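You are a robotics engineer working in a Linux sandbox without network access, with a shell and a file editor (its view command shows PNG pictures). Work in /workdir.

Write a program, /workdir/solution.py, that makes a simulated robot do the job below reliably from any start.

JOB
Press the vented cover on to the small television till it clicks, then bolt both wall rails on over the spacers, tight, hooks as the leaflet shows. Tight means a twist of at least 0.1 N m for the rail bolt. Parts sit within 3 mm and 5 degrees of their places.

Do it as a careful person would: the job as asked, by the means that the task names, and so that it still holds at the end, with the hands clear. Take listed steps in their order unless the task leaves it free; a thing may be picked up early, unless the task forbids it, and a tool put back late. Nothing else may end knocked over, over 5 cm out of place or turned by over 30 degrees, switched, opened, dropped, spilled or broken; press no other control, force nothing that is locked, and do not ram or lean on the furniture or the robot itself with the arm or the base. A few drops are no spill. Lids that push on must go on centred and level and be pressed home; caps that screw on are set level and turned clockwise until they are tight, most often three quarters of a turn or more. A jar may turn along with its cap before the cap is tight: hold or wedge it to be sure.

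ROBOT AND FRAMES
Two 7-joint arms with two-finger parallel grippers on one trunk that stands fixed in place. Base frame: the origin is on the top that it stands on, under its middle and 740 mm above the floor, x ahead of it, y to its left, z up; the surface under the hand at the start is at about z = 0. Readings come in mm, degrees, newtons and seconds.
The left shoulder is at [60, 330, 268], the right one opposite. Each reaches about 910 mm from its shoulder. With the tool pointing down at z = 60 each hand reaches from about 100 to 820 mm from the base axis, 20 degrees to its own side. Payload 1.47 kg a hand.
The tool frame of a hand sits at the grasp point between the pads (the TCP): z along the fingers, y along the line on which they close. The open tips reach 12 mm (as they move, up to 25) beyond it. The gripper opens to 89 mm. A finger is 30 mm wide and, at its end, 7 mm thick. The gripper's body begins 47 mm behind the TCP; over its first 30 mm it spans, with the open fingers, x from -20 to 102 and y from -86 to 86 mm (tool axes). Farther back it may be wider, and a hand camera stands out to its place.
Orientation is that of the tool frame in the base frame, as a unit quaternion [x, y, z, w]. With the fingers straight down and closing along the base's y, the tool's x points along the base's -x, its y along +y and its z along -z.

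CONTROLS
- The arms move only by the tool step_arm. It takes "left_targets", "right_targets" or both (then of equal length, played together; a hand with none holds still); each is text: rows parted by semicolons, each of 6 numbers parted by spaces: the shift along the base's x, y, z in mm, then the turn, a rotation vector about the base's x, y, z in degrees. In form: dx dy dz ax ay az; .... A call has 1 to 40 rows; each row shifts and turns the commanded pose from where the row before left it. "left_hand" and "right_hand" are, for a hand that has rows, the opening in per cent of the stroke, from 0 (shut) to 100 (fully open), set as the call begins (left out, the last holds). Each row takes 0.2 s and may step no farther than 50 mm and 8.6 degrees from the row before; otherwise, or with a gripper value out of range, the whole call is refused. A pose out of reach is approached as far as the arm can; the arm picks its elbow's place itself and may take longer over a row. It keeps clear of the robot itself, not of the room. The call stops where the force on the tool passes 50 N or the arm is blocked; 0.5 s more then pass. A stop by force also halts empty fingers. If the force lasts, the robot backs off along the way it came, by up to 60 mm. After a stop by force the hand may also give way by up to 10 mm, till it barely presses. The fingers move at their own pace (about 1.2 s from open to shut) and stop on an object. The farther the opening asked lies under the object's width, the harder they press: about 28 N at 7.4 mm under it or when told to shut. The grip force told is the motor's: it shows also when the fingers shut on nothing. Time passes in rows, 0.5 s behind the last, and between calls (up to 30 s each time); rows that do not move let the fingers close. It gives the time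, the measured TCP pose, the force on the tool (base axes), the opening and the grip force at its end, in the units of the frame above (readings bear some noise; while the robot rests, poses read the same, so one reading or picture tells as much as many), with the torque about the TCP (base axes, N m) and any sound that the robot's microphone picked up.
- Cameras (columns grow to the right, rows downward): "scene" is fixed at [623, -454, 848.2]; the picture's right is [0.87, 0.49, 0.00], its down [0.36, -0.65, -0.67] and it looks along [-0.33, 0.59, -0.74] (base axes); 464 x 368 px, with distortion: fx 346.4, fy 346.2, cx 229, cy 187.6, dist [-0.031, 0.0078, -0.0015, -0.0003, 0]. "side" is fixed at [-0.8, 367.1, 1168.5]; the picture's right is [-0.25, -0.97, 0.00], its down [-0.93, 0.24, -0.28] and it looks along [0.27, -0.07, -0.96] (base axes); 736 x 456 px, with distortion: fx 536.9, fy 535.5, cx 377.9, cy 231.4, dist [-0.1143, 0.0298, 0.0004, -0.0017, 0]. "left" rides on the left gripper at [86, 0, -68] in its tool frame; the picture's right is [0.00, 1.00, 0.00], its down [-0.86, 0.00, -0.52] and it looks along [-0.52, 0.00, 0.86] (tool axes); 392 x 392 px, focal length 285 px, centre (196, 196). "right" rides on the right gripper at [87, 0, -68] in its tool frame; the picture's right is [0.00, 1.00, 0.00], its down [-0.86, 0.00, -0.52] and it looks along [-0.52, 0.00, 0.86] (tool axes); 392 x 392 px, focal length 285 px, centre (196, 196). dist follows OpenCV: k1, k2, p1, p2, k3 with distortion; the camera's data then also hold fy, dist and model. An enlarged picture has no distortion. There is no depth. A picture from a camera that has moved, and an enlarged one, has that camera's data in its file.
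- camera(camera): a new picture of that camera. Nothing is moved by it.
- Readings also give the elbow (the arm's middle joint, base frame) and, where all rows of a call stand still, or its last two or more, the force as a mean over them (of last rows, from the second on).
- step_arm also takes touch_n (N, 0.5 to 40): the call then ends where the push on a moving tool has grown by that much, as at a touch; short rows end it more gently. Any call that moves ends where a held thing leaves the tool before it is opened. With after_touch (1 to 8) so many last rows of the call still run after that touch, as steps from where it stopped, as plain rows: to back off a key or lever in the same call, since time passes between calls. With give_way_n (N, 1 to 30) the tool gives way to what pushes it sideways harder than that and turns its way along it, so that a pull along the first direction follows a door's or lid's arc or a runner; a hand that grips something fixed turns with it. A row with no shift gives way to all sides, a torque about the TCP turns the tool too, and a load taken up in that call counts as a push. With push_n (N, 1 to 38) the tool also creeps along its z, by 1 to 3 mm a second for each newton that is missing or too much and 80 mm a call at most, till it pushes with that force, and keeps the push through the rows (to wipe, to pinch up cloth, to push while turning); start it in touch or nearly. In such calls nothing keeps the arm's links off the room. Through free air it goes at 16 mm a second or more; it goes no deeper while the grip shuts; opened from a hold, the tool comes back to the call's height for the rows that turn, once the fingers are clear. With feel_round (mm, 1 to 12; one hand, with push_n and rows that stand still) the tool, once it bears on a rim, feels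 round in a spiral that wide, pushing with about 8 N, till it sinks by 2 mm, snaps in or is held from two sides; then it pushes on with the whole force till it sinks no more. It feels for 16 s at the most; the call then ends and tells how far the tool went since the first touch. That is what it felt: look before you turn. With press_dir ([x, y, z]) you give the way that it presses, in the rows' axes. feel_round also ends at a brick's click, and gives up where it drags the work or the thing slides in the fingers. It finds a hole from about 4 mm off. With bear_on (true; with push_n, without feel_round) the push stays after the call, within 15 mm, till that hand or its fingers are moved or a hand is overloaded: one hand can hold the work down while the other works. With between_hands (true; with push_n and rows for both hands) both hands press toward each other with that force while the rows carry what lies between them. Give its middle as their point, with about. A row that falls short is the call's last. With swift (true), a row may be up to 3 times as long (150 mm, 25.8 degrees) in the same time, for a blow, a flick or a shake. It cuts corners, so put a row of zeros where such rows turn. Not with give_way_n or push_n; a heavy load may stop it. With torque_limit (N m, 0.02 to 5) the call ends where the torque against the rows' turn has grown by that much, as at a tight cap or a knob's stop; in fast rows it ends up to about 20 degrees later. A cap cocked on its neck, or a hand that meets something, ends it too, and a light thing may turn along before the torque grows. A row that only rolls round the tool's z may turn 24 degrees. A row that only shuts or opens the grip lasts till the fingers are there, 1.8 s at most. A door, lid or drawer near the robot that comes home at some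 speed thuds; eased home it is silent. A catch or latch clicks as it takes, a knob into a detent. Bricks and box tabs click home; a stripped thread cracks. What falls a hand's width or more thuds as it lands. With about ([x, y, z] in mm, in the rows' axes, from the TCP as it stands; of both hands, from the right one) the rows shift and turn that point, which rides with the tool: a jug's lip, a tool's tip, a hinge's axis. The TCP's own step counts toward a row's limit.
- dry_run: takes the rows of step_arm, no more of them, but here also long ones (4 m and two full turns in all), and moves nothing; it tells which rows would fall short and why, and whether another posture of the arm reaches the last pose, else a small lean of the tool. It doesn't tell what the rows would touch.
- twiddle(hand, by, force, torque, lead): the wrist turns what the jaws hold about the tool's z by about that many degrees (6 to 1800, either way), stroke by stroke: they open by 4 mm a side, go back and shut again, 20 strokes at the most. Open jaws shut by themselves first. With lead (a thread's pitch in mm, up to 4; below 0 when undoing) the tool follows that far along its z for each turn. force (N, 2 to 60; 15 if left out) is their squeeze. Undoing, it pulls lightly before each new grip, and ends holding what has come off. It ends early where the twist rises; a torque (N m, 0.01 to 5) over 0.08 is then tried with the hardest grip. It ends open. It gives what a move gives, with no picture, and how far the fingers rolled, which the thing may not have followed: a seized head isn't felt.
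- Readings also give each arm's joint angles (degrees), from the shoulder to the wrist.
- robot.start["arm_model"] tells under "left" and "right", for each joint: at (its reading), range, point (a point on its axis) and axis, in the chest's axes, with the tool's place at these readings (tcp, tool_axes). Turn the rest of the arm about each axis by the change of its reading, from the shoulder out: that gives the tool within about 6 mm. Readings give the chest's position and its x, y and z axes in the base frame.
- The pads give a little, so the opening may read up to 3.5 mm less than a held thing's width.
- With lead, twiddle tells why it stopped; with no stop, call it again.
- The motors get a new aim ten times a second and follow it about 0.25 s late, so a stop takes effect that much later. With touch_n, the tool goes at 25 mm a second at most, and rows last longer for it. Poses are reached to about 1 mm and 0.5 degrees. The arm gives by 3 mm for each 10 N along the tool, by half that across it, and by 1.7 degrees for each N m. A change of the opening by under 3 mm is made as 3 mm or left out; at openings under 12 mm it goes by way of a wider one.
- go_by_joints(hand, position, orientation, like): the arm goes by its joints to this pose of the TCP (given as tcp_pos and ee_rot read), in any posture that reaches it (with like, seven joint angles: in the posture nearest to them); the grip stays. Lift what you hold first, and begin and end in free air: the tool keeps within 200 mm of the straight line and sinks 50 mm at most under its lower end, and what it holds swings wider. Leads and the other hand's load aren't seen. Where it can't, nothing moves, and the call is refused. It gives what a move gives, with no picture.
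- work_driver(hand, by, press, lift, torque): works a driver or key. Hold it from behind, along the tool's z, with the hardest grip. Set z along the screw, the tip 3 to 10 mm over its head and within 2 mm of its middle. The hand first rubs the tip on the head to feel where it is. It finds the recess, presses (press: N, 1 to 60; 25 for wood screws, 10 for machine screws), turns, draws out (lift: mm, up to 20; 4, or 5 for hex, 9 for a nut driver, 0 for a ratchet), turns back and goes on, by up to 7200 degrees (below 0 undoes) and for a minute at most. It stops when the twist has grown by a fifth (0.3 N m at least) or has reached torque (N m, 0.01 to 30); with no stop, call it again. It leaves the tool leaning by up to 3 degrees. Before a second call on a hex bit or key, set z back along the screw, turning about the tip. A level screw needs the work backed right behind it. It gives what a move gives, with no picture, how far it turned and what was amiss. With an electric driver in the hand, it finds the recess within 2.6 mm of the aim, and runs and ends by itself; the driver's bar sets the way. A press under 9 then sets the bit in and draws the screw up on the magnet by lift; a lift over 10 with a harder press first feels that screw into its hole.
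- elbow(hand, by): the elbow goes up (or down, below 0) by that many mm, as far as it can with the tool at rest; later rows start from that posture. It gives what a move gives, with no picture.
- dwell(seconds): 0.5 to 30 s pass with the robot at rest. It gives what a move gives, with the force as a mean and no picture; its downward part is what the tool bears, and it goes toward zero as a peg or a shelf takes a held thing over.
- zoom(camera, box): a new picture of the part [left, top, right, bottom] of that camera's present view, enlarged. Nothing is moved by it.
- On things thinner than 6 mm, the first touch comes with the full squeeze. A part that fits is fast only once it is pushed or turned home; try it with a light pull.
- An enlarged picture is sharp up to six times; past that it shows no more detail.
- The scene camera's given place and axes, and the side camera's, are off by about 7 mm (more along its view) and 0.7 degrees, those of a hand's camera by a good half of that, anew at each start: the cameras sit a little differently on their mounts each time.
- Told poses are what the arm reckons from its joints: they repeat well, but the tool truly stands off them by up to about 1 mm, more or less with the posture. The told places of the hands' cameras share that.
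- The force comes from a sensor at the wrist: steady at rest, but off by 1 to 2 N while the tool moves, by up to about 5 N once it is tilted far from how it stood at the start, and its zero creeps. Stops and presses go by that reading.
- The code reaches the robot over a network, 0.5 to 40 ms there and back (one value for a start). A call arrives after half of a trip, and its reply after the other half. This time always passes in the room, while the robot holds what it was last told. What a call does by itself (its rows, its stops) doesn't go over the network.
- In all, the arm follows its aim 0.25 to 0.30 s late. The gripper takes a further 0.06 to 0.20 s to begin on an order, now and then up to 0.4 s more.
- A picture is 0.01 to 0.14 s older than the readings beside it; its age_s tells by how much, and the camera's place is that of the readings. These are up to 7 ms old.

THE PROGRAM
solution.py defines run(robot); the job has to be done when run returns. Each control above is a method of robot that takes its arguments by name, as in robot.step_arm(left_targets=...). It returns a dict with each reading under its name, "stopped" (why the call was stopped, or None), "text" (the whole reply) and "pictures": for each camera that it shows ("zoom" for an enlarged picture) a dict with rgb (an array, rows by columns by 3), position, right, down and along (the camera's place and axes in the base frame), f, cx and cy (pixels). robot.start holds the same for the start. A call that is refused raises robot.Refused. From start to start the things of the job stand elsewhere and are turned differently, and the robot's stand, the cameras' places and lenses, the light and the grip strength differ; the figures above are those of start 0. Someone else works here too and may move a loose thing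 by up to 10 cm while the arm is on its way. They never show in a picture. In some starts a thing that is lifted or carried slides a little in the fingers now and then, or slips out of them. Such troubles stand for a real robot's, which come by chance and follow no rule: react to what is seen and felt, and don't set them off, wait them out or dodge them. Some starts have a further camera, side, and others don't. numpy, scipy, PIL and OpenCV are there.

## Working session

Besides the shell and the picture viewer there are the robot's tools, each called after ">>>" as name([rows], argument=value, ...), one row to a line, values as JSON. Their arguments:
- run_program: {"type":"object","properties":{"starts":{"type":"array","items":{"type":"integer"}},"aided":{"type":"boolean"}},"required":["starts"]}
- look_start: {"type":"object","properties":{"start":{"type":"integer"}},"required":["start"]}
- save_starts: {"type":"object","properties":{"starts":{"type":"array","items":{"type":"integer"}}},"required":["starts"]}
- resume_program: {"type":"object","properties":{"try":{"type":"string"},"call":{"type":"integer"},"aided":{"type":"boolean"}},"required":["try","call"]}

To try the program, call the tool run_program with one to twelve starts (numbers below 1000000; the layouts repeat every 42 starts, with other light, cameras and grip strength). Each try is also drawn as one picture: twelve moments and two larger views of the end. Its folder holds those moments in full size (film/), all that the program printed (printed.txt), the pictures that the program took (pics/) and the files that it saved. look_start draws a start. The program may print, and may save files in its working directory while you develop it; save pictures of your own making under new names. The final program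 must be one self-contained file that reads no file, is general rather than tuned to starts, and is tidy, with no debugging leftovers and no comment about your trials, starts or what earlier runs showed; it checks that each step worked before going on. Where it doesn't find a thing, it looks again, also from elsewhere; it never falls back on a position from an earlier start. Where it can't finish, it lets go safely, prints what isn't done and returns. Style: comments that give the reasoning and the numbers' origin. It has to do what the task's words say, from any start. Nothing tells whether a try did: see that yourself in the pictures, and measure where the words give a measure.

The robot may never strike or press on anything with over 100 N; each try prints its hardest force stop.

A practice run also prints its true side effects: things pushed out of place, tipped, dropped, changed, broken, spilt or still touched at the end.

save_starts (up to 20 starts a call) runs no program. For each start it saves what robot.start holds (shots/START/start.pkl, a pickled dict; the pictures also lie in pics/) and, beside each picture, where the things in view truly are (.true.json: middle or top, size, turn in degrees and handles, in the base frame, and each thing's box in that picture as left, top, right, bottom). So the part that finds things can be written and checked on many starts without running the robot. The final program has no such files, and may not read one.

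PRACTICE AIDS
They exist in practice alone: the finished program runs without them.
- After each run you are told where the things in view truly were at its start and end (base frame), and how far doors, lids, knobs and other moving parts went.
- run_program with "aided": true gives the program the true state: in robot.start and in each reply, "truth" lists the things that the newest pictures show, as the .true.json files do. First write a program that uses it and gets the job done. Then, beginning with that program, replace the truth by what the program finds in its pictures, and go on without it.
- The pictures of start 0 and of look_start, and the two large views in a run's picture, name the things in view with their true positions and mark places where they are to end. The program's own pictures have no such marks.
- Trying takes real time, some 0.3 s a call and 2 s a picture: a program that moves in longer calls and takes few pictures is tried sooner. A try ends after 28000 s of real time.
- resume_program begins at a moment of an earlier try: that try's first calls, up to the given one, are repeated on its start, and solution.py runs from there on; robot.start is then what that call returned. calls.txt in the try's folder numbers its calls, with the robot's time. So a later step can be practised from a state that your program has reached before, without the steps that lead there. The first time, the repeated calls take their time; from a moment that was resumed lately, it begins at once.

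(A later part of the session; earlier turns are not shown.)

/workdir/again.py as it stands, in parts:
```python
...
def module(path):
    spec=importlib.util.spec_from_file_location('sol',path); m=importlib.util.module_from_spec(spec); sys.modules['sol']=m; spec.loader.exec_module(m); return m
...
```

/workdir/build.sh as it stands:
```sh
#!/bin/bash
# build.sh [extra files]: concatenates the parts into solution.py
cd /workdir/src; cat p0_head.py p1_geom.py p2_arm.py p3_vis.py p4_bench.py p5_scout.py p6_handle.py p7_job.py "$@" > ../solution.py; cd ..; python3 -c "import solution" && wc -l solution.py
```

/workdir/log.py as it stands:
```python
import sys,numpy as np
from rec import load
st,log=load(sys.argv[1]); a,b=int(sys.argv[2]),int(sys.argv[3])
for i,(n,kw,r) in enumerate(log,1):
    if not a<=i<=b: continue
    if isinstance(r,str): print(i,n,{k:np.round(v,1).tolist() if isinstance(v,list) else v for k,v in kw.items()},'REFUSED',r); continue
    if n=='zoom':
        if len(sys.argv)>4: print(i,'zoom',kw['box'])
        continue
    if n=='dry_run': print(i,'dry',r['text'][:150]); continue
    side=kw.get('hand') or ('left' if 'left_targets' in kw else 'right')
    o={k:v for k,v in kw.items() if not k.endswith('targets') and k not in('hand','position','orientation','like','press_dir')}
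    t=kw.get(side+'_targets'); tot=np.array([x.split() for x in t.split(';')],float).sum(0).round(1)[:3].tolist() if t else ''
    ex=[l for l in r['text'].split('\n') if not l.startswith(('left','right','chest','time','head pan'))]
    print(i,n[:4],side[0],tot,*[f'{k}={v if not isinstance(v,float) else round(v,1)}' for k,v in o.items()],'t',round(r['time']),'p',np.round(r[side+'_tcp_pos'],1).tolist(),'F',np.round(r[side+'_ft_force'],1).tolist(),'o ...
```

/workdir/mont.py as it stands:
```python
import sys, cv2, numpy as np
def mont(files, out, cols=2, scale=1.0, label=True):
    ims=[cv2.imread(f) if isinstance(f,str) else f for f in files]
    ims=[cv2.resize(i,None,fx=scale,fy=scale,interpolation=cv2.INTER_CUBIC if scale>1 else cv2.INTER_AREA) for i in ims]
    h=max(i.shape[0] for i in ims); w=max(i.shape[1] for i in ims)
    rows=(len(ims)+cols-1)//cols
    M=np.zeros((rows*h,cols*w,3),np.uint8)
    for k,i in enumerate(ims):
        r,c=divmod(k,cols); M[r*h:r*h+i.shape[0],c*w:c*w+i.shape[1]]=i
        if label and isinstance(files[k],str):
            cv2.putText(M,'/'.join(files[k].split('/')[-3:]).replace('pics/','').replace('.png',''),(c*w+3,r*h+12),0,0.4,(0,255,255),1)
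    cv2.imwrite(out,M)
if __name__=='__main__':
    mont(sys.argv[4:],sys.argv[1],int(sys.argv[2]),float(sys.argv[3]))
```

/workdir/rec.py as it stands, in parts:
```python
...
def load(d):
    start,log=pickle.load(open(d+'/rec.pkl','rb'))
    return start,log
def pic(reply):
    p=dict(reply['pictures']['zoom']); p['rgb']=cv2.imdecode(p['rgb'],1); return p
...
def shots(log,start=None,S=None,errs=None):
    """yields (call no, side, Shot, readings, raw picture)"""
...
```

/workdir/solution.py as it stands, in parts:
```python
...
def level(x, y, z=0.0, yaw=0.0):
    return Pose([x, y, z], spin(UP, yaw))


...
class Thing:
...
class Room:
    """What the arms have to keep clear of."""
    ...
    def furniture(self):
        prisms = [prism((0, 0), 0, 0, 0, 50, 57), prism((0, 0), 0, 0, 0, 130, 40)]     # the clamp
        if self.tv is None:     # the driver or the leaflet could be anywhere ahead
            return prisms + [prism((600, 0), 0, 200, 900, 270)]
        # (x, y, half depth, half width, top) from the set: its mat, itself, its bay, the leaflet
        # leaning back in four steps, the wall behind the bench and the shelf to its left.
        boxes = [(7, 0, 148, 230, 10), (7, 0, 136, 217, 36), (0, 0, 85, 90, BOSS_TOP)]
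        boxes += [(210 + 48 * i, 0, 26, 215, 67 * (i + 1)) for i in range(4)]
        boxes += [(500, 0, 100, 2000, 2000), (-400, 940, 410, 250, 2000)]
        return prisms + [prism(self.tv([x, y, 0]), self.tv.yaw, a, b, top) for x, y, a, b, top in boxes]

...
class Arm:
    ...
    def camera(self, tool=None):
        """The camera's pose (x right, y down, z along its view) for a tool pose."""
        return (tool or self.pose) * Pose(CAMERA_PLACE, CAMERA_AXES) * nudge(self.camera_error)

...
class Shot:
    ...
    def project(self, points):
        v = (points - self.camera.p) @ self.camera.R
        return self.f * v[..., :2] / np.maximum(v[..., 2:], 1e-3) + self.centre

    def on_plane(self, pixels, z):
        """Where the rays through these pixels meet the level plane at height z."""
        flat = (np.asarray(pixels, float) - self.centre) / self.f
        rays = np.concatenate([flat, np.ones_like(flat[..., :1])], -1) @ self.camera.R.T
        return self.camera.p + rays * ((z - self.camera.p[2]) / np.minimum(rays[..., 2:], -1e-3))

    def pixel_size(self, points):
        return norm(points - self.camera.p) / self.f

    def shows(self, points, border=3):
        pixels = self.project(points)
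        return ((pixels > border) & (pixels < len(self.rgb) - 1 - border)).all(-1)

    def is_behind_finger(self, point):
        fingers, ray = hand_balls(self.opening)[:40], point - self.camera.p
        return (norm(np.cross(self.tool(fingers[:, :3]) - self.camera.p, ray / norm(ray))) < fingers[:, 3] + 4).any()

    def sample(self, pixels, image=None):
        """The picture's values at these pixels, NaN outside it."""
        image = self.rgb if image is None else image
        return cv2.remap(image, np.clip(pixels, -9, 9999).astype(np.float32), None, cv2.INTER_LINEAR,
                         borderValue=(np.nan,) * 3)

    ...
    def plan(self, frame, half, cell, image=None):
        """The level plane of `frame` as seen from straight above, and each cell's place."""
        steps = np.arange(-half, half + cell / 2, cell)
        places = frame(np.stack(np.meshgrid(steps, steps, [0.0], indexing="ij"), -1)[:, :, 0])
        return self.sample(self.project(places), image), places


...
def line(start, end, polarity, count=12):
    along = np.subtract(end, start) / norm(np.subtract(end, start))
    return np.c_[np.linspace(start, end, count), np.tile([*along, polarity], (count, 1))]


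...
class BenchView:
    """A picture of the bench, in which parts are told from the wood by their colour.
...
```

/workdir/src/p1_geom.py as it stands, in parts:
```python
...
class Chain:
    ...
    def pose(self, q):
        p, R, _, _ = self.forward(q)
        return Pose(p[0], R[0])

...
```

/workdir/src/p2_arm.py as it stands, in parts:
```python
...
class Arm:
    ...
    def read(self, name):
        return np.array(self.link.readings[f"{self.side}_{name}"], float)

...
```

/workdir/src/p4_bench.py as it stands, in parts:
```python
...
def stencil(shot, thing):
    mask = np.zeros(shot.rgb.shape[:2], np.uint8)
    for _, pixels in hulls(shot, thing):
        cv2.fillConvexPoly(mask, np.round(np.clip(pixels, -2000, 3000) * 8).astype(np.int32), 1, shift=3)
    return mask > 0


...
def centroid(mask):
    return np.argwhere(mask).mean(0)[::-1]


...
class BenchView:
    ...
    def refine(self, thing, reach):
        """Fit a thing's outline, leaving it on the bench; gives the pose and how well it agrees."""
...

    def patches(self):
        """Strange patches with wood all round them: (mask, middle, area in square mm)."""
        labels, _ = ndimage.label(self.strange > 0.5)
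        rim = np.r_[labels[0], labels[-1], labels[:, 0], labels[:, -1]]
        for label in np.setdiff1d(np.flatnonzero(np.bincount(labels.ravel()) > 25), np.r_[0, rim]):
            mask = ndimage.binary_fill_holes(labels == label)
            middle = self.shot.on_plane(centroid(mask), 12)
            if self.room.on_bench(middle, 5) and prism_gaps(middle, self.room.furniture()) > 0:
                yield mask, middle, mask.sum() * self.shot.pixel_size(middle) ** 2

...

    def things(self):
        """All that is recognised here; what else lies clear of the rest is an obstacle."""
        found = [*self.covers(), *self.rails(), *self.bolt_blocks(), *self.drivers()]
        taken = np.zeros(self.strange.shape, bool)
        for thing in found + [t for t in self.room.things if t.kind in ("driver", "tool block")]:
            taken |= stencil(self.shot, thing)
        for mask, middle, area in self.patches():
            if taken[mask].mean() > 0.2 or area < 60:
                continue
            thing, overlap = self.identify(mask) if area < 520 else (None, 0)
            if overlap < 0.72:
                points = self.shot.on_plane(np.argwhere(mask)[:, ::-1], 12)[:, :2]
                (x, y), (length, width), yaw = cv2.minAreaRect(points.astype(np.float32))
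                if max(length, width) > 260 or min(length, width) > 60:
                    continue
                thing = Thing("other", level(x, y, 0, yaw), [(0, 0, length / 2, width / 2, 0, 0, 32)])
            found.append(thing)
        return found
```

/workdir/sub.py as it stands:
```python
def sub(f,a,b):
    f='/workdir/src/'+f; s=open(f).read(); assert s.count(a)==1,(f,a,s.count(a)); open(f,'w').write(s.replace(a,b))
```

```bash
cd /workdir && grep -v "truth\|ring\|peek" runs/029_start141/notes.txt | cut -c1-150 | sed -n 1,22p; grep -v "truth\|ring\|peek" runs/029_start142/notes.txt | cut -c1-150 | tail -32; cat > pano.py <<'EOF'
"""pano.py run first_call_of_4 [...] : panoramas (or single zooms with 'z' prefix) -> v/a.png"""
import sys,cv2,numpy as np
from rec import load,pic
from mont import mont
st,log=load(sys.argv[1]); ims=[]
for a in sys.argv[4:]:
    n=int(a.lstrip('z'))
    if a[0]=='z': im=cv2.resize(pic(log[n-1][2])['rgb'],(784,784))
    else:
        q=[pic(log[n-4+k][2])['rgb'] for k in range(4)]; im=np.vstack([np.hstack(q[:2]),np.hstack(q[2:])])
    im=im[...,::-1].copy(); cv2.putText(im,a,(3,24),0,0.8,(0,255,255),2); ims.append(im)
mont(ims,'v/a.png',int(sys.argv[2]),float(sys.argv[3]))
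EOF
```

```text
25 cal right 32 0.12 err [-0.329, -4.307, 9.244, 0.061, 0.064, -0.077] tv [350.06, 59.83, 0.0, 0.06]
45 cal left 32 0.12 err [1.695, 1.016, -4.163, 0.076, -0.18, 0.089] tv [350.67, 60.28, 0.0, 0.1]
51 survey left [258. 512. 437.] {'cover': 1, 'spacer': 3, 'rail': 0, 'bolt': 0, 'driver': 0, 'bolt block': 0, 'other': 1}
57 survey left [ 381. -186.  437.] {'cover': 1, 'spacer': 3, 'rail': 1, 'bolt': 4, 'driver': 1, 'bolt block': 1, 'other': 1}
63 survey left [151. -43. 437.] {'cover': 1, 'spacer': 3, 'rail': 2, 'bolt': 4, 'driver': 1, 'bolt block': 1, 'other': 1}
69 survey left [507. 343. 425.] {'cover': 1, 'spacer': 3, 'rail': 2, 'bolt': 4, 'driver': 1, 'bolt block': 1, 'other': 1}
77 survey right [ 506. -369.  426.] {'cover': 1, 'spacer': 3, 'rail': 2, 'bolt': 4, 'driver': 1, 'bolt block': 1, 'other': 1}
85 survey left [401. 302. 437.] {'cover': 1, 'spacer': 3, 'rail': 2, 'bolt': 4, 'driver': 1, 'bolt block': 1, 'other': 1}
90 survey left [164. 302. 437.] {'cover': 1, 'spacer': 3, 'rail': 2, 'bolt': 4, 'driver': 1, 'bolt block': 1, 'other': 1}
96 survey left [ 266. -185.  437.] {'cover': 1, 'spacer': 3, 'rail': 2, 'bolt': 4, 'driver': 1, 'bolt block': 1, 'other': 1}
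101 survey left [ 494. -191.  437.] {'cover': 1, 'spacer': 3, 'rail': 2, 'bolt': 4, 'driver': 1, 'bolt block': 1, 'other': 1}
106 survey left [483. 338. 437.] {'cover': 1, 'spacer': 3, 'rail': 2, 'bolt': 4, 'driver': 1, 'bolt block': 1, 'other': 1}
112 survey left [197. -39. 426.] {'cover': 1, 'spacer': 3, 'rail': 2, 'bolt': 4, 'driver': 1, 'bolt block': 1, 'other': 1}
120 survey right [ 266. -465.  425.] {'cover': 1, 'spacer': 3, 'rail': 2, 'bolt': 4, 'driver': 1, 'bolt block': 1, 'other': 1}
125 survey right [ 625. -367.  425.] {'cover': 1, 'spacer': 3, 'rail': 2, 'bolt': 4, 'driver': 1, 'bolt block': 1, 'other': 1}
132 survey left [219. 569. 425.] {'cover': 1, 'spacer': 3, 'rail': 2, 'bolt': 4, 'driver': 1, 'bolt block': 1, 'other': 1}
135 measure cover 1.0 [ 0.3 -0.3  0. ]
138 measure cover 0.89 [-0.8  0.2  0. ]
145 grip cover left 35.9 [-0.8  0.3 -0.1] 0
147 in hand cover 1 [ 0.   0.2 -1.6] 0.3 0.52
150 in hand cover 1 [-0.   0.2 -1.4] 0.5 0.47
152 cover touch 6.9
177 measure spacer 1.0 [-0.4  0.2  0. ]
180 measure spacer 1.0 [0.2 0.3 0. ]
184 grip spacer left 15.2 [ 0.4 -0.2  0.3] 0
185 in hand spacer 0 [-0.8 -0.1 -0. ] 0.0 1.0
187 in hand spacer 1 [ 0. -0. -0.] 0.1 0.94
188 DROP spacer 36 [489. 473.  35.]
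190 TROUBLE fit_spacer (2,) the spacer slipped out of the fingers
198 survey left [492. 584. 426.] {'cover': 0, 'spacer': 2, 'rail': 2, 'bolt': 4, 'driver': 1, 'bolt block': 1, 'other': 1}
201 measure spacer 1.0 [-0.2  0.3  0. ]
204 measure spacer 1.0 [-0.1  0.1  0. ]
207 grip spacer left 15.2 [-0.3  0.1  0.2] 0
208 in hand spacer 0 [-0.3 -0.1  0. ] 0.0 1.0
210 in hand spacer 1 [-0.  0. -0.] 0.1 1.0
213 in hand spacer 1 [-0.  -0.  -0.1] 0.3 0.89
214 mark 2 boss [0.1 0.1]
220 spacer touch 0.5
223 mark 2 spacer [0.  0.2]
226 measure spacer 1.0 [-0.2  0.4  0. ]
229 measure spacer 1.0 [-0.3  0.1  0. ]
236 grip spacer left 15.2 [ 0.5 -0.1 -0.2] 0
237 in hand spacer 0 [-0.3 -0.1  0. ] 0.0 0.99
239 in hand spacer 1 [-0. -0. -0.] 0.1 0.94
240 DROP spacer 47 [489. 472.  47.]
242 TROUBLE fit_spacer (3,) the spacer slipped out of the fingers
248 survey left [492. 585. 425.] {'cover': 0, 'spacer': 1, 'rail': 2, 'bolt': 4, 'driver': 1, 'bolt block': 1, 'other': 1}
255 TROUBLE fit_spacer (3,) the spacer is not where it was
264 TROUBLE fit_spacer (3,) the spacer is not where it was
273 TROUBLE fit_spacer (3,) the spacer is not where it was
282 TROUBLE fit_spacer (3,) the spacer is not where it was
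291 TROUBLE fit_spacer (3,) the spacer is not where it was
302 TROUBLE fit_spacer (3,) the spacer is not where it was
312 TROUBLE fit_spacer (3,) the spacer is not where it was
```

```bash
cd /workdir && python3 pano.py runs/029_start141 3 0.66 51 69 85 90 106 132; python3 log.py runs/029_start142 243 266 z | cut -c1-130
```

```text
243 go_b l  t 277 p [492.2, 585.1, 425.0] F [0.2, 0.0, 0.1] o 0.0
244 step l [0.0, 0.0, 0.0] left_hand=100.0 t 279 p [492.3, 584.9, 425.0] F [0.1, 0.1, 0.1] o 88.4
245 zoom [0, 0, 196, 196]
246 zoom [196, 0, 392, 196]
247 zoom [0, 196, 196, 392]
248 zoom [196, 196, 392, 392]
249 go_b l  t 283 p [525.0, 472.6, 167.7] F [0.0, 0.0, 0.1] o 88.4
250 zoom [0, 0, 196, 196]
251 zoom [196, 0, 392, 196]
252 zoom [0, 196, 196, 392]
253 zoom [196, 196, 392, 392]
254 go_b l  t 287 p [505.7, 467.5, 120.7] F [0.2, 0.0, 0.3] o 88.4
255 zoom [0, 0, 392, 392]
256 step l [0.0, 0.0, 8.0] t 289 p [505.5, 467.5, 129.0] F [0.2, -0.1, 0.2] o 88.4
257 step l [0.0, 0.0, 14.3] t 290 p [505.4, 467.3, 143.3] F [0.2, -0.1, 0.1] o 88.4
258 go_b l  t 291 p [499.2, 486.6, 168.0] F [0.0, -0.2, 0.1] o 88.4
259 zoom [0, 0, 196, 196]
260 zoom [196, 0, 392, 196]
261 zoom [0, 196, 196, 392]
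262 zoom [196, 196, 392, 392]
263 go_b l  t 294 p [521.4, 512.5, 114.1] F [-0.2, -0.1, 0.6] o 88.4
264 zoom [0, 0, 392, 392]
265 step l [0.0, 0.0, 8.0] t 297 p [521.6, 512.8, 122.5] F [0.3, 0.0, 0.0] o 88.4
266 step l [0.0, 0.0, 20.9] t 298 p [521.3, 512.3, 143.3] F [0.3, 0.0, 0.1] o 88.4
```

View /workdir/v/a.png

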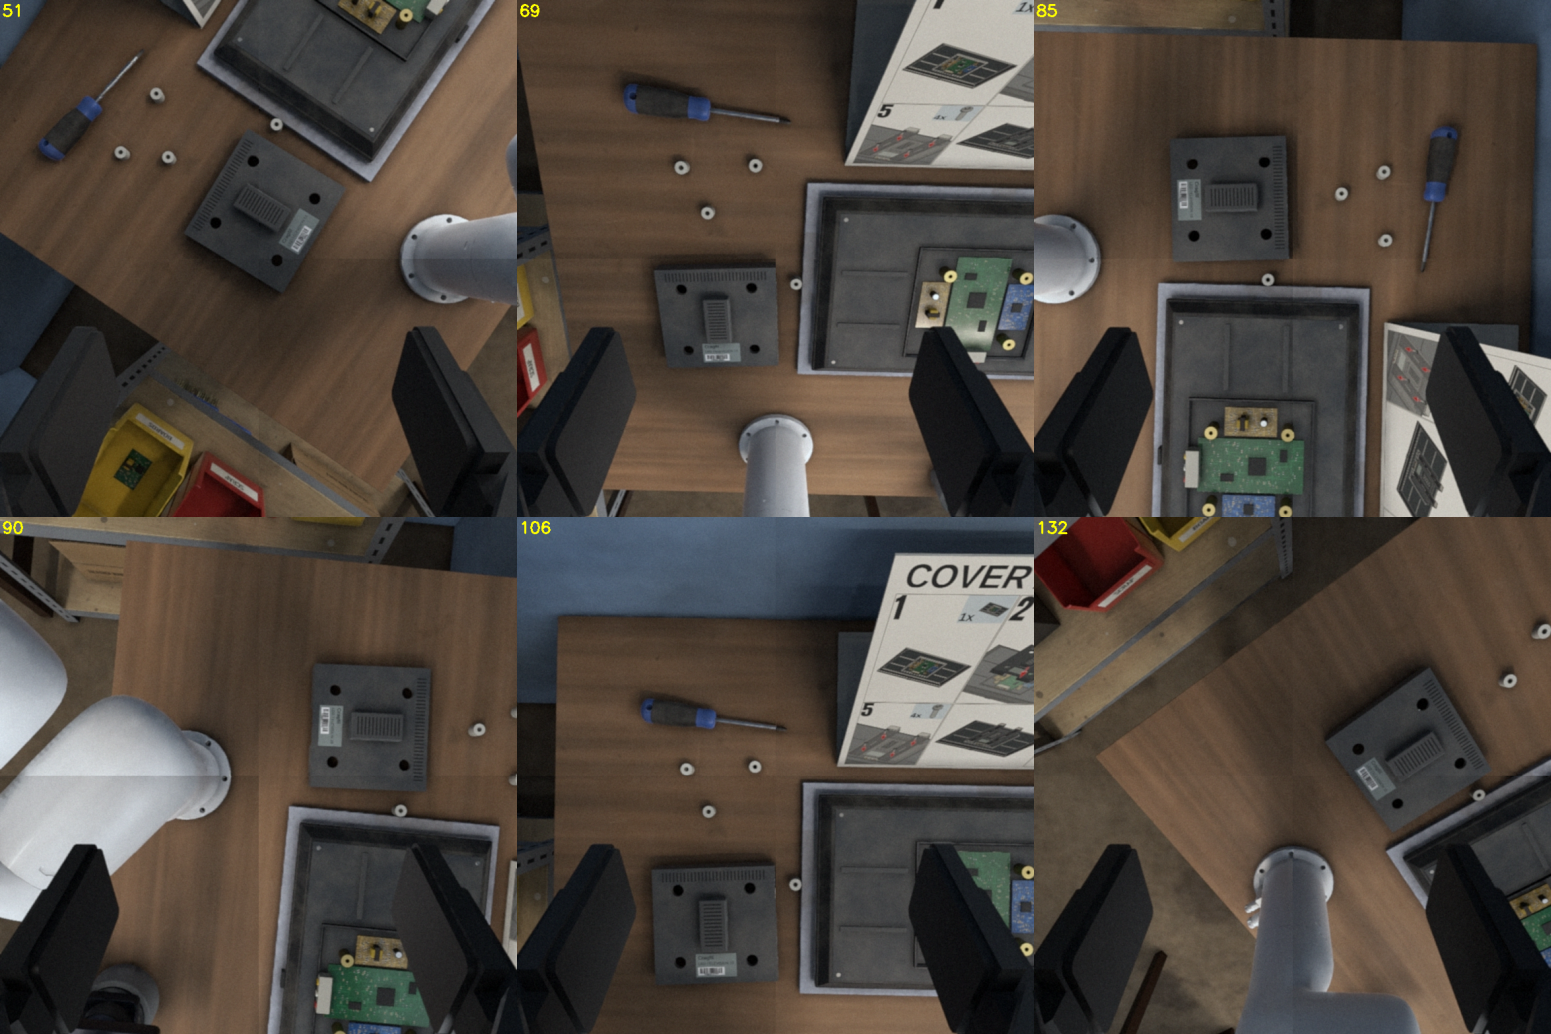

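```bash
cd /workdir && cat truths.py | head -20; python3 - <<'EOF'
import json,glob,numpy as np
f=sorted(glob.glob('shots/15/pics/*.true.json'))[0]; T=json.load(open(f)); T=T['things'] if isinstance(T,dict) else T
for t in T[:40]: print({k:v for k,v in t.items() if k!='box'})
EOF
```

```text
import json,glob,numpy as np
KIND={'rail spacer':'spacer','rail bolt':'bolt','short wall rail':'rail','vented cover':'cover','electric cross screwdriver':'driver'}
def truths(s):
    out=[]
    for k in {s%42,s%42+42,s%42+84}:
      for f in glob.glob(f'/workdir/shots/{k}/pics/*.true.json'):
        for t in json.load(open(f))['things']:
            if t['name'] in KIND and not any(o[0]==KIND[t['name']] and np.hypot(*(o[1]-t['centre'][:2]))<5 for o in out): out.append((KIND[t['name']],np.array(t['centre'][:2]),t['yaw']))
    return out
{'name': 'rail spacer', 'centre': [526.0, 466.0, 7.0], 'size': [16.0, 16.0, 14.0], 'yaw': -74.0, 'tilt': 0, 'foot_top_z': [0.0, 14.0]}
{'name': 'rail spacer', 'centre': [366.0, 309.0, 7.0], 'size': [16.0, 16.0, 14.0], 'yaw': -84.0, 'tilt': 0, 'foot_top_z': [0.0, 14.0]}
{'name': 'rail spacer', 'centre': [467.0, 433.0, 7.0], 'size': [16.0, 16.0, 14.0], 'yaw': 22.0, 'tilt': 0, 'foot_top_z': [0.0, 14.0]}
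{'name': 'rail spacer', 'centre': [531.0, 369.0, 7.0], 'size': [16.0, 16.0, 14.0], 'yaw': 24.0, 'tilt': 0, 'foot_top_z': [0.0, 14.0]}
{'name': 'short wall rail', 'centre': [191.0, -223.0, 13.0], 'size': [34.0, 200.0, 26.0], 'yaw': 84.0, 'tilt': 0, 'foot_top_z': [0.0, 26.0]}
{'name': 'short wall rail', 'centre': [321.0, -292.0, 13.0], 'size': [34.0, 200.0, 26.0], 'yaw': 91.0, 'tilt': 0, 'foot_top_z': [0.0, 26.0]}
{'name': 'vented cover', 'centre': [310.0, 420.0, 19.0], 'size': [170.0, 160.0, 39.0], 'yaw': -87.0, 'tilt': 0, 'foot_top_z': [0.0, 39.0]}
{'name': 'rail bolt', 'centre': [184.0, -448.0, 13.0], 'size': [11.0, 11.0, 26.0], 'yaw': 164.0, 'tilt': 0, 'foot_top_z': [0.0, 26.0]}
{'name': 'rail bolt', 'centre': [431.0, -435.0, 13.0], 'size': [11.0, 11.0, 26.0], 'yaw': 70.0, 'tilt': 0, 'foot_top_z': [0.0, 26.0]}
{'name': 'rail bolt', 'centre': [488.0, -376.0, 13.0], 'size': [11.0, 11.0, 26.0], 'yaw': 17.0, 'tilt': 0, 'foot_top_z': [0.0, 26.0]}
{'name': 'rail bolt', 'centre': [176.0, -329.0, 13.0], 'size': [11.0, 11.0, 26.0], 'yaw': -154.0, 'tilt': 0, 'foot_top_z': [0.0, 26.0]}
{'name': 'electric cross screwdriver', 'centre': [506.0, -269.0, 159.0], 'size': [42.0, 42.0, 134.0], 'yaw': -57.0, 'tilt': 0, 'foot_top_z': [92.0, 226.0]}
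{'name': 'way bar (green end pushed in: it drives in; red: o', 'centre': [502.0, -271.0, 108.0], 'moves': 'slides', 'axis': [-0.84, -0.54, -0.01], 'now': 5.0, 'shut_open': [-5.0, 5.0]}
{'name': 'leaflet', 'centre': [631.0, 43.0, 133.0], 'size': [420.0, 193.0, 265.0], 'yaw': -90.0, 'tilt': 0, 'foot_top_z': [0.0, 265.0]}
{'name': 'small television', 'centre': [357.0, 60.0, 33.0], 'size': [440.0, 276.0, 45.0], 'yaw': -90.0, 'tilt': 0, 'foot_top_z': [10.0, 55.0]}
{'name': 'tool block', 'centre': [507.0, -268.0, 35.0], 'size': [105.0, 70.0, 70.0], 'yaw': -57.0, 'tilt': 0, 'foot_top_z': [0.0, 70.0]}
```

```bash
cd /workdir && python3 pano.py runs/029_start142 4 0.5 248 253 z255 z264; cp v/a.png v/a1.png;  python3 log.py runs/029_start143 520 536 z | grep -v zoom| cut -c1-130; python3 pano.py runs/029_start143 4 0.5 525 530 535 540;python3 -c "
import cv2,numpy as np
a=cv2.imread('v/a1.png');b=cv2.imread('v/a.png');cv2.imwrite('v/a.png',np.vstack([a,b]))"
```

```text
520 go_b r  t 569 p [265.3, -465.6, 425.6] F [-0.1, 0.0, -0.1] o 0.0
521 step r [0.0, 0.0, 0.0] right_hand=100.0 t 571 p [265.3, -465.6, 425.5] F [-0.1, 0.0, -0.1] o 88.9
526 go_b r  t 574 p [233.5, -447.8, 164.8] F [-0.3, 0.2, -0.3] o 88.9
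531 go_b r  t 576 p [233.6, -447.8, 165.0] F [-0.1, 0.0, 0.0] o 88.9
536 go_b r  t 578 p [233.6, -447.8, 165.0] F [-0.1, -0.1, -0.1] o 88.9
```

View /workdir/v/a.png

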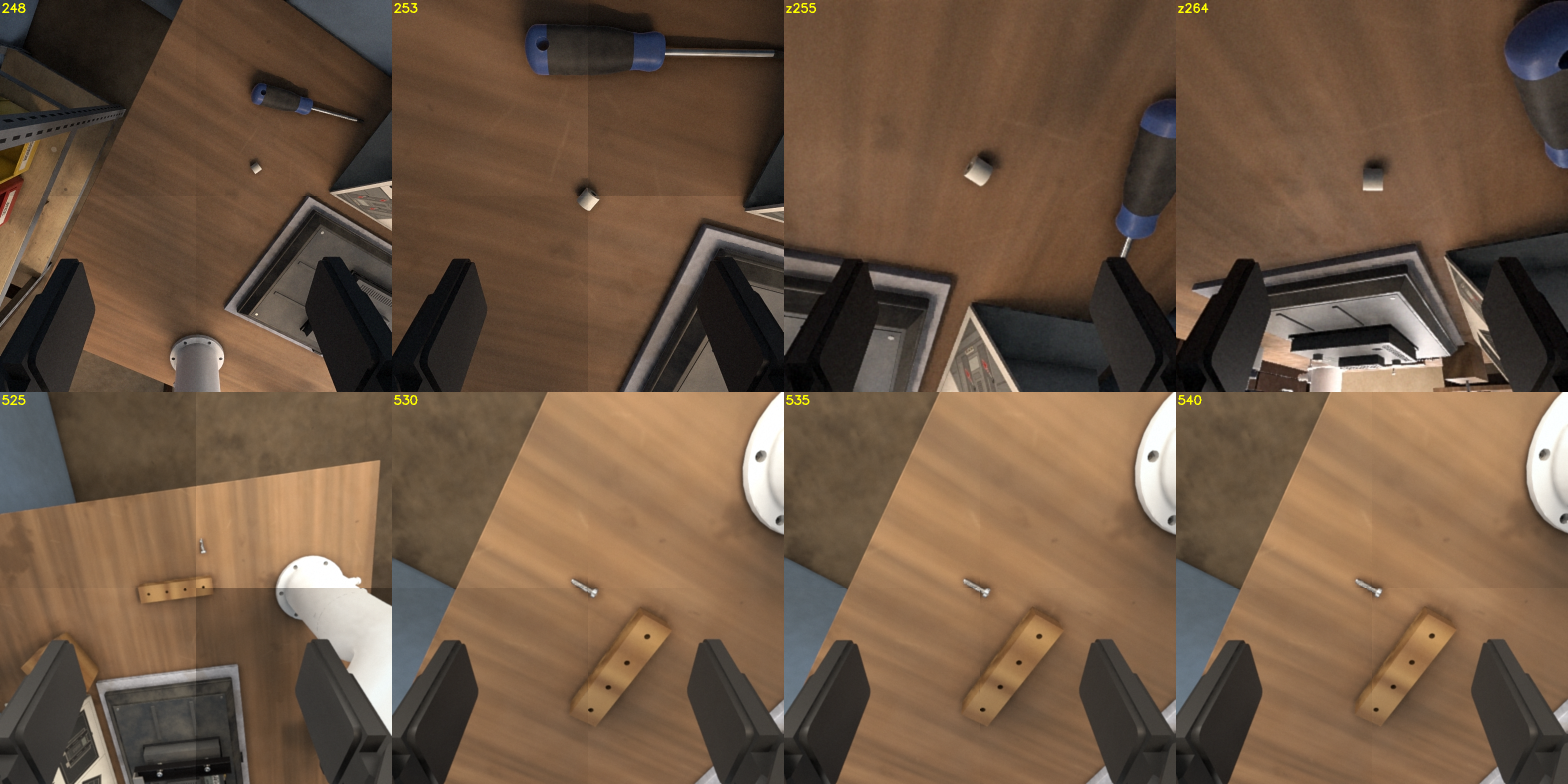

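```bash
cd /workdir
python3 - <<'EOF'
import json,glob,numpy as np
def allthings(k):
    out=[]
    for kk in (k,k+42,k+84):
      for f in glob.glob(f'/workdir/shots/{kk}/pics/*.true.json'):
        for t in json.load(open(f))['things']:
            if 'size' in t and t['centre'][2]<170 and not any(o['name']==t['name'] and np.hypot(*np.subtract(o['centre'],t['centre'])[:2])<5 for o in out): out.append(t)
    return out
def gap(p,t):
    a=np.radians(t['yaw']); d=np.subtract(p,t['centre'])[:2]; u=abs(d@[np.cos(a),np.sin(a)]); v=abs(d@[-np.sin(a),np.cos(a)])
    sx,sy=t['size'][:2]
    if t['name'] in('rail spacer','rail bolt'): return np.hypot(*d)-sx/2
    if 'television' in t['name']: sx,sy=460,296
    return np.hypot(max(u-sx/2,0),max(v-sy/2,0))
rows=[];names=set()
for k in range(42):
    T=allthings(k); names|={t['name'] for t in T}
    for s in T:
        if s['name'] in('rail spacer','rail bolt'):
            for t in T:
                if t is not s and 'electric' not in t['name']: rows.append((round(gap(s['centre'],t)-s['size'][0]/2),k,s['name'][5:],t['name']))
rows.sort(); print(names)
for r in rows[:45]: print(r,end=' ')
EOF
```

```text
{'leaflet', 'rail bolt', 'rail spacer', 'small television', 'short wall rail', 'electric cross screwdriver', 'cross screwdriver', 'tool block', 'vented cover'}
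(11, 15, 'spacer', 'small television') (16, 3, 'bolt', 'small television') (18, 14, 'bolt', 'rail bolt') (18, 14, 'bolt', 'rail bolt') (19, 28, 'bolt', 'short wall rail') (19, 32, 'bolt', 'rail bolt') (19, 32, 'bolt', 'rail bolt') (20, 1, 'spacer', 'leaflet') (20, 18, 'spacer', 'cross screwdriver') (20, 37, 'spacer', 'small television') (21, 1, 'spacer', 'cross screwdriver') (21, 1, 'spacer', 'cross screwdriver') (21, 15, 'spacer', 'vented cover') (21, 30, 'bolt', 'short wall rail') (22, 2, 'bolt', 'rail bolt') (22, 2, 'bolt', 'rail bolt') (22, 5, 'bolt', 'rail bolt') (22, 5, 'bolt', 'rail bolt') (22, 5, 'spacer', 'vented cover') (22, 28, 'spacer', 'cross screwdriver') (22, 38, 'bolt', 'short wall rail') (23, 19, 'spacer', 'rail spacer') (23, 19, 'spacer', 'rail spacer') (23, 20, 'spacer', 'rail spacer') (23, 20, 'spacer', 'rail spacer') (23, 35, 'bolt', 'tool block') (24, 41, 'bolt', 'small television') (24, 41, 'spacer', 'small television') (25, 17, 'spacer', 'small television') (25, 27, 'spacer', 'small television') (25, 28, 'bolt', 'rail bolt') (25, 28, 'bolt', 'rail bolt') (25, 31, 'spacer', 'rail spacer') (25, 31, 'spacer', 'rail spacer') (26, 12, 'spacer', 'rail spacer') (26, 12, 'spacer', 'rail spacer') (26, 19, 'spacer', 'vented cover') (26, 22, 'bolt', 'short wall rail') (26, 40, 'bolt', 'short wall rail') (26, 40, 'bolt', 'small television') (27, 0, 'bolt', 'short wall rail') (27, 1, 'spacer', 'small television') (27, 40, 'spacer', 'rail spacer') (27, 40, 'spacer', 'rail spacer') (28, 2, 'spacer', 'rail spacer') 
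```

```bash
cd /workdir && cat > scans.py <<'EOF'
"""scans(m, run_dir): yields (call, shot, room, truth) for every bench picture of an aided run"""
import re,numpy as np
from dataclasses import replace
from rec import load,shots
KIND={'rail spacer':'spacer','rail bolt':'bolt','short wall rail':'rail','vented cover':'cover','electric cross screwdriver':'driver','tool block':'tool block','cross screwdriver':'other'}
def scans(m,d):
    st,log=load(d); errs={}; first=0
    for l in open(d+'/notes.txt'):
        w=l.split()
        if w[1]=='cal':
            a,b=re.findall(r'\[.*?\]',l); errs[w[2]]=np.array(eval(a)); tv=eval(b); first=int(w[0])
    if len(errs)<2: return
    q=[]
    for n,side,shot,rd,raw in shots(log,st,m,errs):
        box=log[n-1][1]['box']
        if n<=first: continue
        T=log[n-1][2].get('truth',[]); T=T['things'] if isinstance(T,dict) else T
        if box==[0,0,392,392]: q=[(shot,T)]
        elif box==[0,0,196,196]: q=[(shot,T)]; continue
        elif box in([196,0,392,196],[0,196,196,392]): q.append((shot,T)); continue
        elif box==[196,196,392,392] and len(q)==3:
            q.append((shot,T)); a,b,c,e=(s.rgb for s,_ in q)
            u=np.hstack([a,b*a[:,-2:].sum()/b[:,:2].sum()]); l=np.hstack([c,e*c[:,-2:].sum()/e[:,:2].sum()])
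            shot=replace(q[0][0],rgb=np.vstack([u,l*u[-2:].sum()/l[:2].sum()]))
        else: q=[]; continue
        if shot.opening<80 and box==[0,0,392,392] and rd[side+'_finger_force']>3: continue
        truth=[]
        for _,T in q:
            for t in T:
                if t['name'] in KIND and not any(o['name']==t['name'] and o['centre']==t['centre'] for o in truth): truth.append(t)
        room=m.Room(); room.tv=m.level(tv[0],tv[1],0,tv[3]); room.surveyed=True
        for t in truth:
            if KIND[t['name']]=='tool block':
                room.things+= [m.Thing('tool block',m.level(*t['centre'][:2],0,t['yaw'])),m.Thing('driver',m.level(*t['centre'][:2],6,t['yaw']))]
        yield n,shot,room,[dict(t,kind=KIND[t['name']]) for t in truth]
        q=[]
EOF
cat > /tmp/mat.py <<'EOF'
import sys; sys.path.insert(0,'/workdir')
import numpy as np,cv2,again as A
from scans import scans
m=A.module('solution.py')
ims=[]
for n,shot,room,T in scans(m,'runs/029_start141'):
    if n in (85,69):
        v=m.BenchView(shot,room)
        for img in (shot.rgb,np.dstack([v.strange*255]*3)):
            p,_=shot.plan(room.tv*m.level(7,210,10),60,0.3,img.astype(np.float32)); p=np.nan_to_num(p).astype(np.uint8)[...,::-1].copy()
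            for y in (220,230,240): cv2.line(p,(int((y-150)/.3),0),(int((y-150)/.3),60),(0,0,255),1)
            ims.append(p)
    if n>85: break
cv2.imwrite('v/a.png',np.hstack(ims))
EOF
python3 /tmp/mat.py
```

```text
(no output)
```

View /workdir/v/a.png

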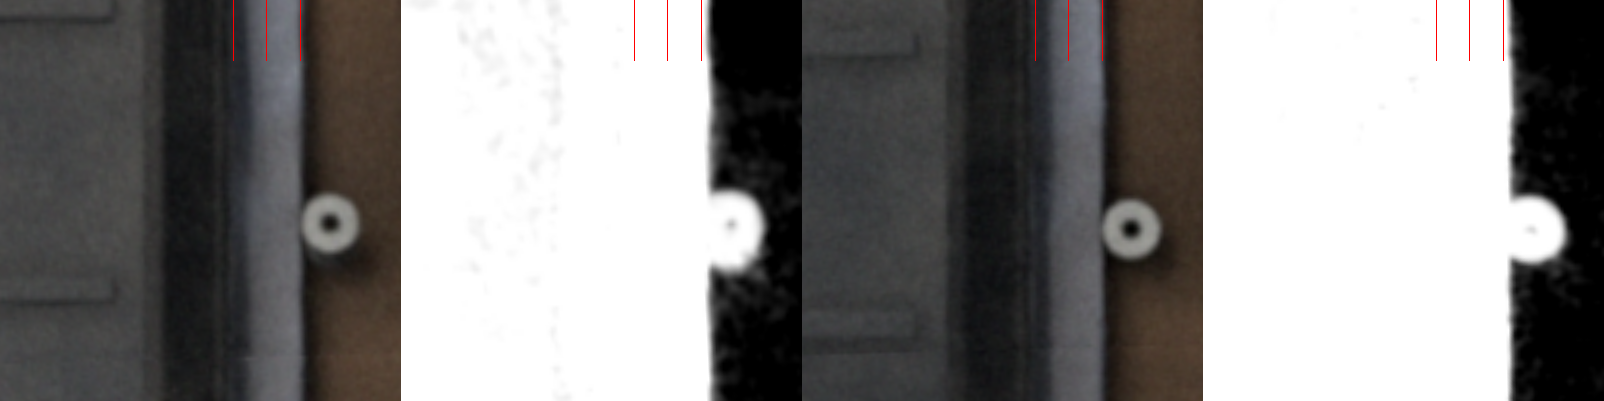

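```bash
cd /workdir && cat > /tmp/mat2.py <<'EOF'
import sys; sys.path.insert(0,'/workdir')
import numpy as np,cv2,again as A
from scans import scans
m=A.module('solution.py')
for d in ('029_start141','028_start140','028_start165'):
  for n,shot,room,T in scans(m,'runs/'+d):
    if len(shot.rgb)<700 or n>100: continue
    v=m.BenchView(shot,room); out=[]
    for name,p0,dirn in (('-x',(-130,190),(-1,0)),('-x',(-130,-190),(-1,0)),('+x',(140,225),(1,0)),('+x',(140,-225),(1,0)),('+y',(-80,215),(0,1)),('-y',(-80,-215),(0,-1))):
        s=np.arange(0,50,.5); P=room.tv(np.c_[np.array(p0)+s[:,None]*dirn,0*s+10])
        if shot.shows(P).all() and np.dot(shot.camera.p-P[0],room.tv.R@[*dirn,0])<0:
            w=shot.sample(shot.project(P)[None],v.strange)[0]
            if w[0]>.5 and w.min()<.5: out.append((name,float((np.array(p0)+s[np.argmax(w<.5)]*np.array(dirn))@np.abs(dirn))))
    if out: print(d,n,out)
EOF
python3 /tmp/mat2.py
```

```text
029_start141 51 [('-x', -142.0), ('+x', 162.0)]
029_start141 57 [('-x', -142.5), ('+x', 162.0)]
029_start141 63 [('+x', 161.0), ('-y', -242.5)]
029_start141 69 [('-x', -142.0)]
029_start141 77 [('-x', -142.5)]
029_start141 85 [('-x', -142.0), ('+x', 162.5)]
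029_start141 96 [('-x', -142.5), ('+x', 162.5)]
028_start140 51 [('-x', -140.5), ('+x', 162.0)]
028_start140 57 [('-x', -141.5), ('+x', 161.5)]
028_start165 53 [('-x', -141.5), ('-x', -141.0), ('+x', 161.0), ('+y', 243.5)]
028_start165 59 [('-x', -143.0)]
028_start165 71 [('-x', -140.5), ('+x', 162.0)]
```

```bash
cd /workdir && python3 - <<'EOF'
from sub import sub
sub('p1_geom.py','(7, 0, 148, 230, 10)','(10, 0, 150, 240, 10)')
sub('p4_bench.py','''    def patches(self):
        """Strange patches with wood all round them: (mask, middle, area in square mm)."""
        labels, _ = ndimage.label(self.strange > 0.5)
''','''    def patches(self, strange):
        """The patches of a mask that lie on the open bench: (mask, middle, area in square mm)."""
        labels, _ = ndimage.label(strange)
''')
sub('p4_bench.py','''    def things(self):
        """All that is recognised here; what else lies clear of the rest is an obstacle."""''','''    def huddled(self):
        """Upright spacers and bolts that touch something large, which is what a 40 mm disc fits into."""
        strange, size = self.strange > 0.5, self.shot.pixel_size(self.ground)
        core = ndimage.distance_transform_edt(strange) * size > 20
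        large = ndimage.distance_transform_edt(~core) * size < 20.5
        for thing in self.room.things:
            if thing.kind in ("rail", "cover"):
                large |= ndimage.binary_dilation(stencil(self.shot, thing), iterations=2)
        for mask, middle, area in self.patches(ndimage.binary_opening(strange & ~large, iterations=2)):
            if 60 < area < 520 and not self.shot.is_behind_finger(middle):
                for kind in ("spacer", "bolt"):
                    thing = Thing(kind, level(0, 0))
                    thing.pose = level(*self.shot.on_plane(centroid(mask), thing.middle()[2])[:2])
                    thing.pose, agreement = self.refine(thing, 5)
                    drawn = stencil(self.shot, thing)
                    overlap = (drawn & mask).sum() / (drawn & ~large | mask).sum()
                    yield thing, agreement, overlap, self.strange[drawn].mean(), (drawn & large).sum() / drawn.sum()

    def things(self):
        """All that is recognised here; what else lies clear of the rest is an obstacle."""''')
sub('p4_bench.py','in self.patches():','in self.patches(self.strange > 0.5):')
EOF
./build.sh dev.py
cat > /tmp/hud.py <<'EOF'
import sys,pickle; sys.path.insert(0,'/workdir')
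import numpy as np,cv2,again as A
from scans import scans
m=A.module('solution.py')
def go(d):
    out=[]
    for n,shot,room,T in scans(m,d):
        if len(shot.rgb)<700 or n>260: continue
        for t in T:
            if t['kind'] in('rail','cover'): room.things.append(m.Thing(t['kind'],m.level(*t['centre'][:2],t['foot_top_z'][0],t['yaw']+90)))
        v=m.BenchView(shot,room)
        iso=np.zeros(v.strange.shape,bool)
        for mask,mid,area in v.patches(v.strange>.5):
            if area<520: iso|=mask
        for th,ag,ov,full,hid in v.huddled():
            st=m.stencil(shot,th)
            if iso[st].mean()>.3: continue
            near=min(((np.hypot(*(th.pose.p-t['centre'])[:2]),t['kind']) for t in T if t['kind'] in('spacer','bolt')),default=(999,''))
            u,w=shot.project(th.middle()).astype(int); crop=cv2.getRectSubPix(shot.rgb.clip(0,255).astype(np.uint8),(64,64),(int(u),int(w)))
            out.append((d[5:],n,th.kind,th.pose.p[:2].round(),ag,ov,full,hid,near,crop))
    return out
if __name__=='__main__':
    from multiprocessing import Pool
    with Pool(2) as p: R=[r for o in p.map(go,sys.argv[1:],1) for r in o]
    pickle.dump(R,open('/tmp/hud.pkl','wb')); print(len(R))
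EOF
time OMP_NUM_THREADS=1 python3 /tmp/hud.py runs/021_* runs/025_* runs/028_* runs/029_*
cat > /tmp/hud2.py <<'EOF'
import pickle,numpy as np,cv2,sys; sys.path.insert(0,'/workdir')
from mont import mont
R=pickle.load(open('/tmp/hud.pkl','rb')); ims=[]
R=[r for r in R if r[4]>.4 and r[5]>.6]
R.sort(key=lambda r:-r[5])
for r in R[:84]:
    ok=r[8][0]<4 and r[8][1]==r[2]
    im=cv2.resize(r[9][...,::-1],(128,128)); c=(0,255,0) if ok else (0,0,255)
    cv2.putText(im,f'{r[2][0]} a{r[4]:.2f} o{r[5]:.2f}',(1,11),0,.42,c,1); cv2.putText(im,f'f{r[6]:.2f} h{r[7]:.2f} d{min(r[8][0],99):.0f}',(1,124),0,.42,c,1); ims.append(im)
print(len(R)); mont(ims,'v/a.png',12,1.0)
EOF
python3 /tmp/hud2.py
```

```text
1906 solution.pyTraceback (most recent call last):
  File "<stdin>", line 2, in <module>
  File "/workdir/sub.py", line 2, in sub
    f='/workdir/src/'+f; s=open(f).read(); assert s.count(a)==1,(f,a,s.count(a)); open(f,'w').write(s.replace(a,b))
                                                  ^^^^^^^^^^^^^
AssertionError: ('/workdir/src/p1_geom.py', '(7, 0, 148, 230, 10)', 0)
multiprocessing.pool.RemoteTraceback: 
"""
Traceback (most recent call last):
  File "/tmp/hud.py", line 13, in go
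    for mask,mid,area in v.patches(v.strange>.5):
                         ~~~~~~~~~^^^^^^^^^^^^^^
TypeError: BenchView.patches() takes 1 positional argument but 2 were given
"""

The above exception was the direct cause of the following exception:

Traceback (most recent call last):
  File "/tmp/hud.py", line 24, in <module>
    with Pool(2) as p: R=[r for o in p.map(go,sys.argv[1:],1) for r in o]
                                     ~~~~~^^^^^^^^^^^^^^^^^^^
TypeError: BenchView.patches() takes 1 positional argument but 2 were given

real	0m7.858s
user	0m6.271s
sys	0m1.811s
Traceback (most recent call last):
  File "/tmp/hud2.py", line 3, in <module>
    R=pickle.load(open('/tmp/hud.pkl','rb')); ims=[]
                  ~~~~^^^^^^^^^^^^^^^^^^^^^
FileNotFoundError: [Errno 2] No such file or directory: '/tmp/hud.pkl'
```

View /workdir/v/a.png

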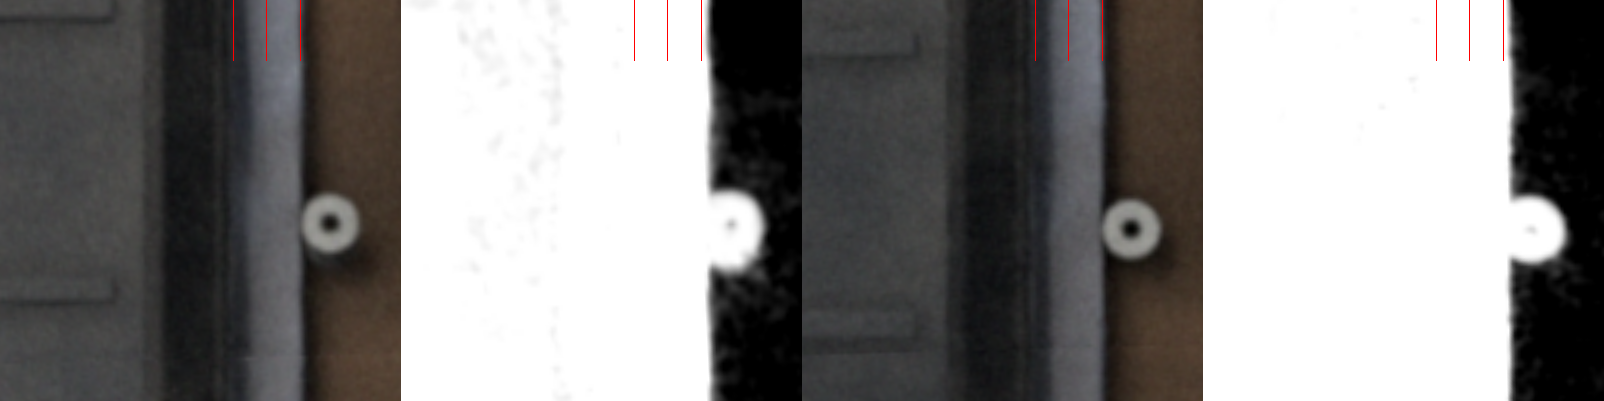

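```bash
cd /workdir && grep -ln "148, 230" src/*.py && cat > sub.py <<'EOF'
import glob
def sub(f,a,b):
    """replace a by b in the one source part that holds it (f is only a hint)"""
    hits=[g for g in sorted(glob.glob('/workdir/src/p*.py')+['/workdir/src/dev.py']) if a in open(g).read()]
    assert len(hits)==1,(hits,a); s=open(hits[0]).read(); assert s.count(a)==1,(a,s.count(a)); open(hits[0],'w').write(s.replace(a,b))
EOF
python3 - <<'EOF'
from sub import sub
sub('p1_geom.py','(7, 0, 148, 230, 10)','(10, 0, 150, 240, 10)')
sub('p4_bench.py','''    def patches(self):
        """Strange patches with wood all round them: (mask, middle, area in square mm)."""
        labels, _ = ndimage.label(self.strange > 0.5)
''','''    def patches(self, strange):
        """The patches of a mask that lie on the open bench: (mask, middle, area in square mm)."""
        labels, _ = ndimage.label(strange)
''')
sub('p4_bench.py','''    def things(self):
        """All that is recognised here; what else lies clear of the rest is an obstacle."""''','''    def huddled(self):
        """Upright spacers and bolts that touch something large, which is what a 40 mm disc fits into."""
        strange, size = self.strange > 0.5, self.shot.pixel_size(self.ground)
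        core = ndimage.distance_transform_edt(strange) * size > 20
        large = ndimage.distance_transform_edt(~core) * size < 20.5
        for thing in self.room.things:
            if thing.kind in ("rail", "cover"):
                large |= ndimage.binary_dilation(stencil(self.shot, thing), iterations=2)
        for mask, middle, area in self.patches(ndimage.binary_opening(strange & ~large, iterations=2)):
            if 60 < area < 520 and not self.shot.is_behind_finger(middle):
                for kind in ("spacer", "bolt"):
                    thing = Thing(kind, level(0, 0))
                    thing.pose = level(*self.shot.on_plane(centroid(mask), thing.middle()[2])[:2])
                    thing.pose, agreement = self.refine(thing, 5)
                    drawn = stencil(self.shot, thing)
                    overlap = (drawn & mask).sum() / (drawn & ~large | mask).sum()
                    yield thing, agreement, overlap, self.strange[drawn].mean(), (drawn & large).sum() / drawn.sum()

    def things(self):
        """All that is recognised here; what else lies clear of the rest is an obstacle."""''')
sub('p4_bench.py','in self.patches():','in self.patches(self.strange > 0.5):')
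EOF
./build.sh dev.py; time OMP_NUM_THREADS=1 python3 /tmp/hud.py runs/021_* runs/025_* runs/028_* runs/029_* && python3 /tmp/hud2.py
```

```text
src/p2_arm.py
1924 solution.py
300
77
real	1m29.175s
user	2m14.739s
sys	0m1.720s
```

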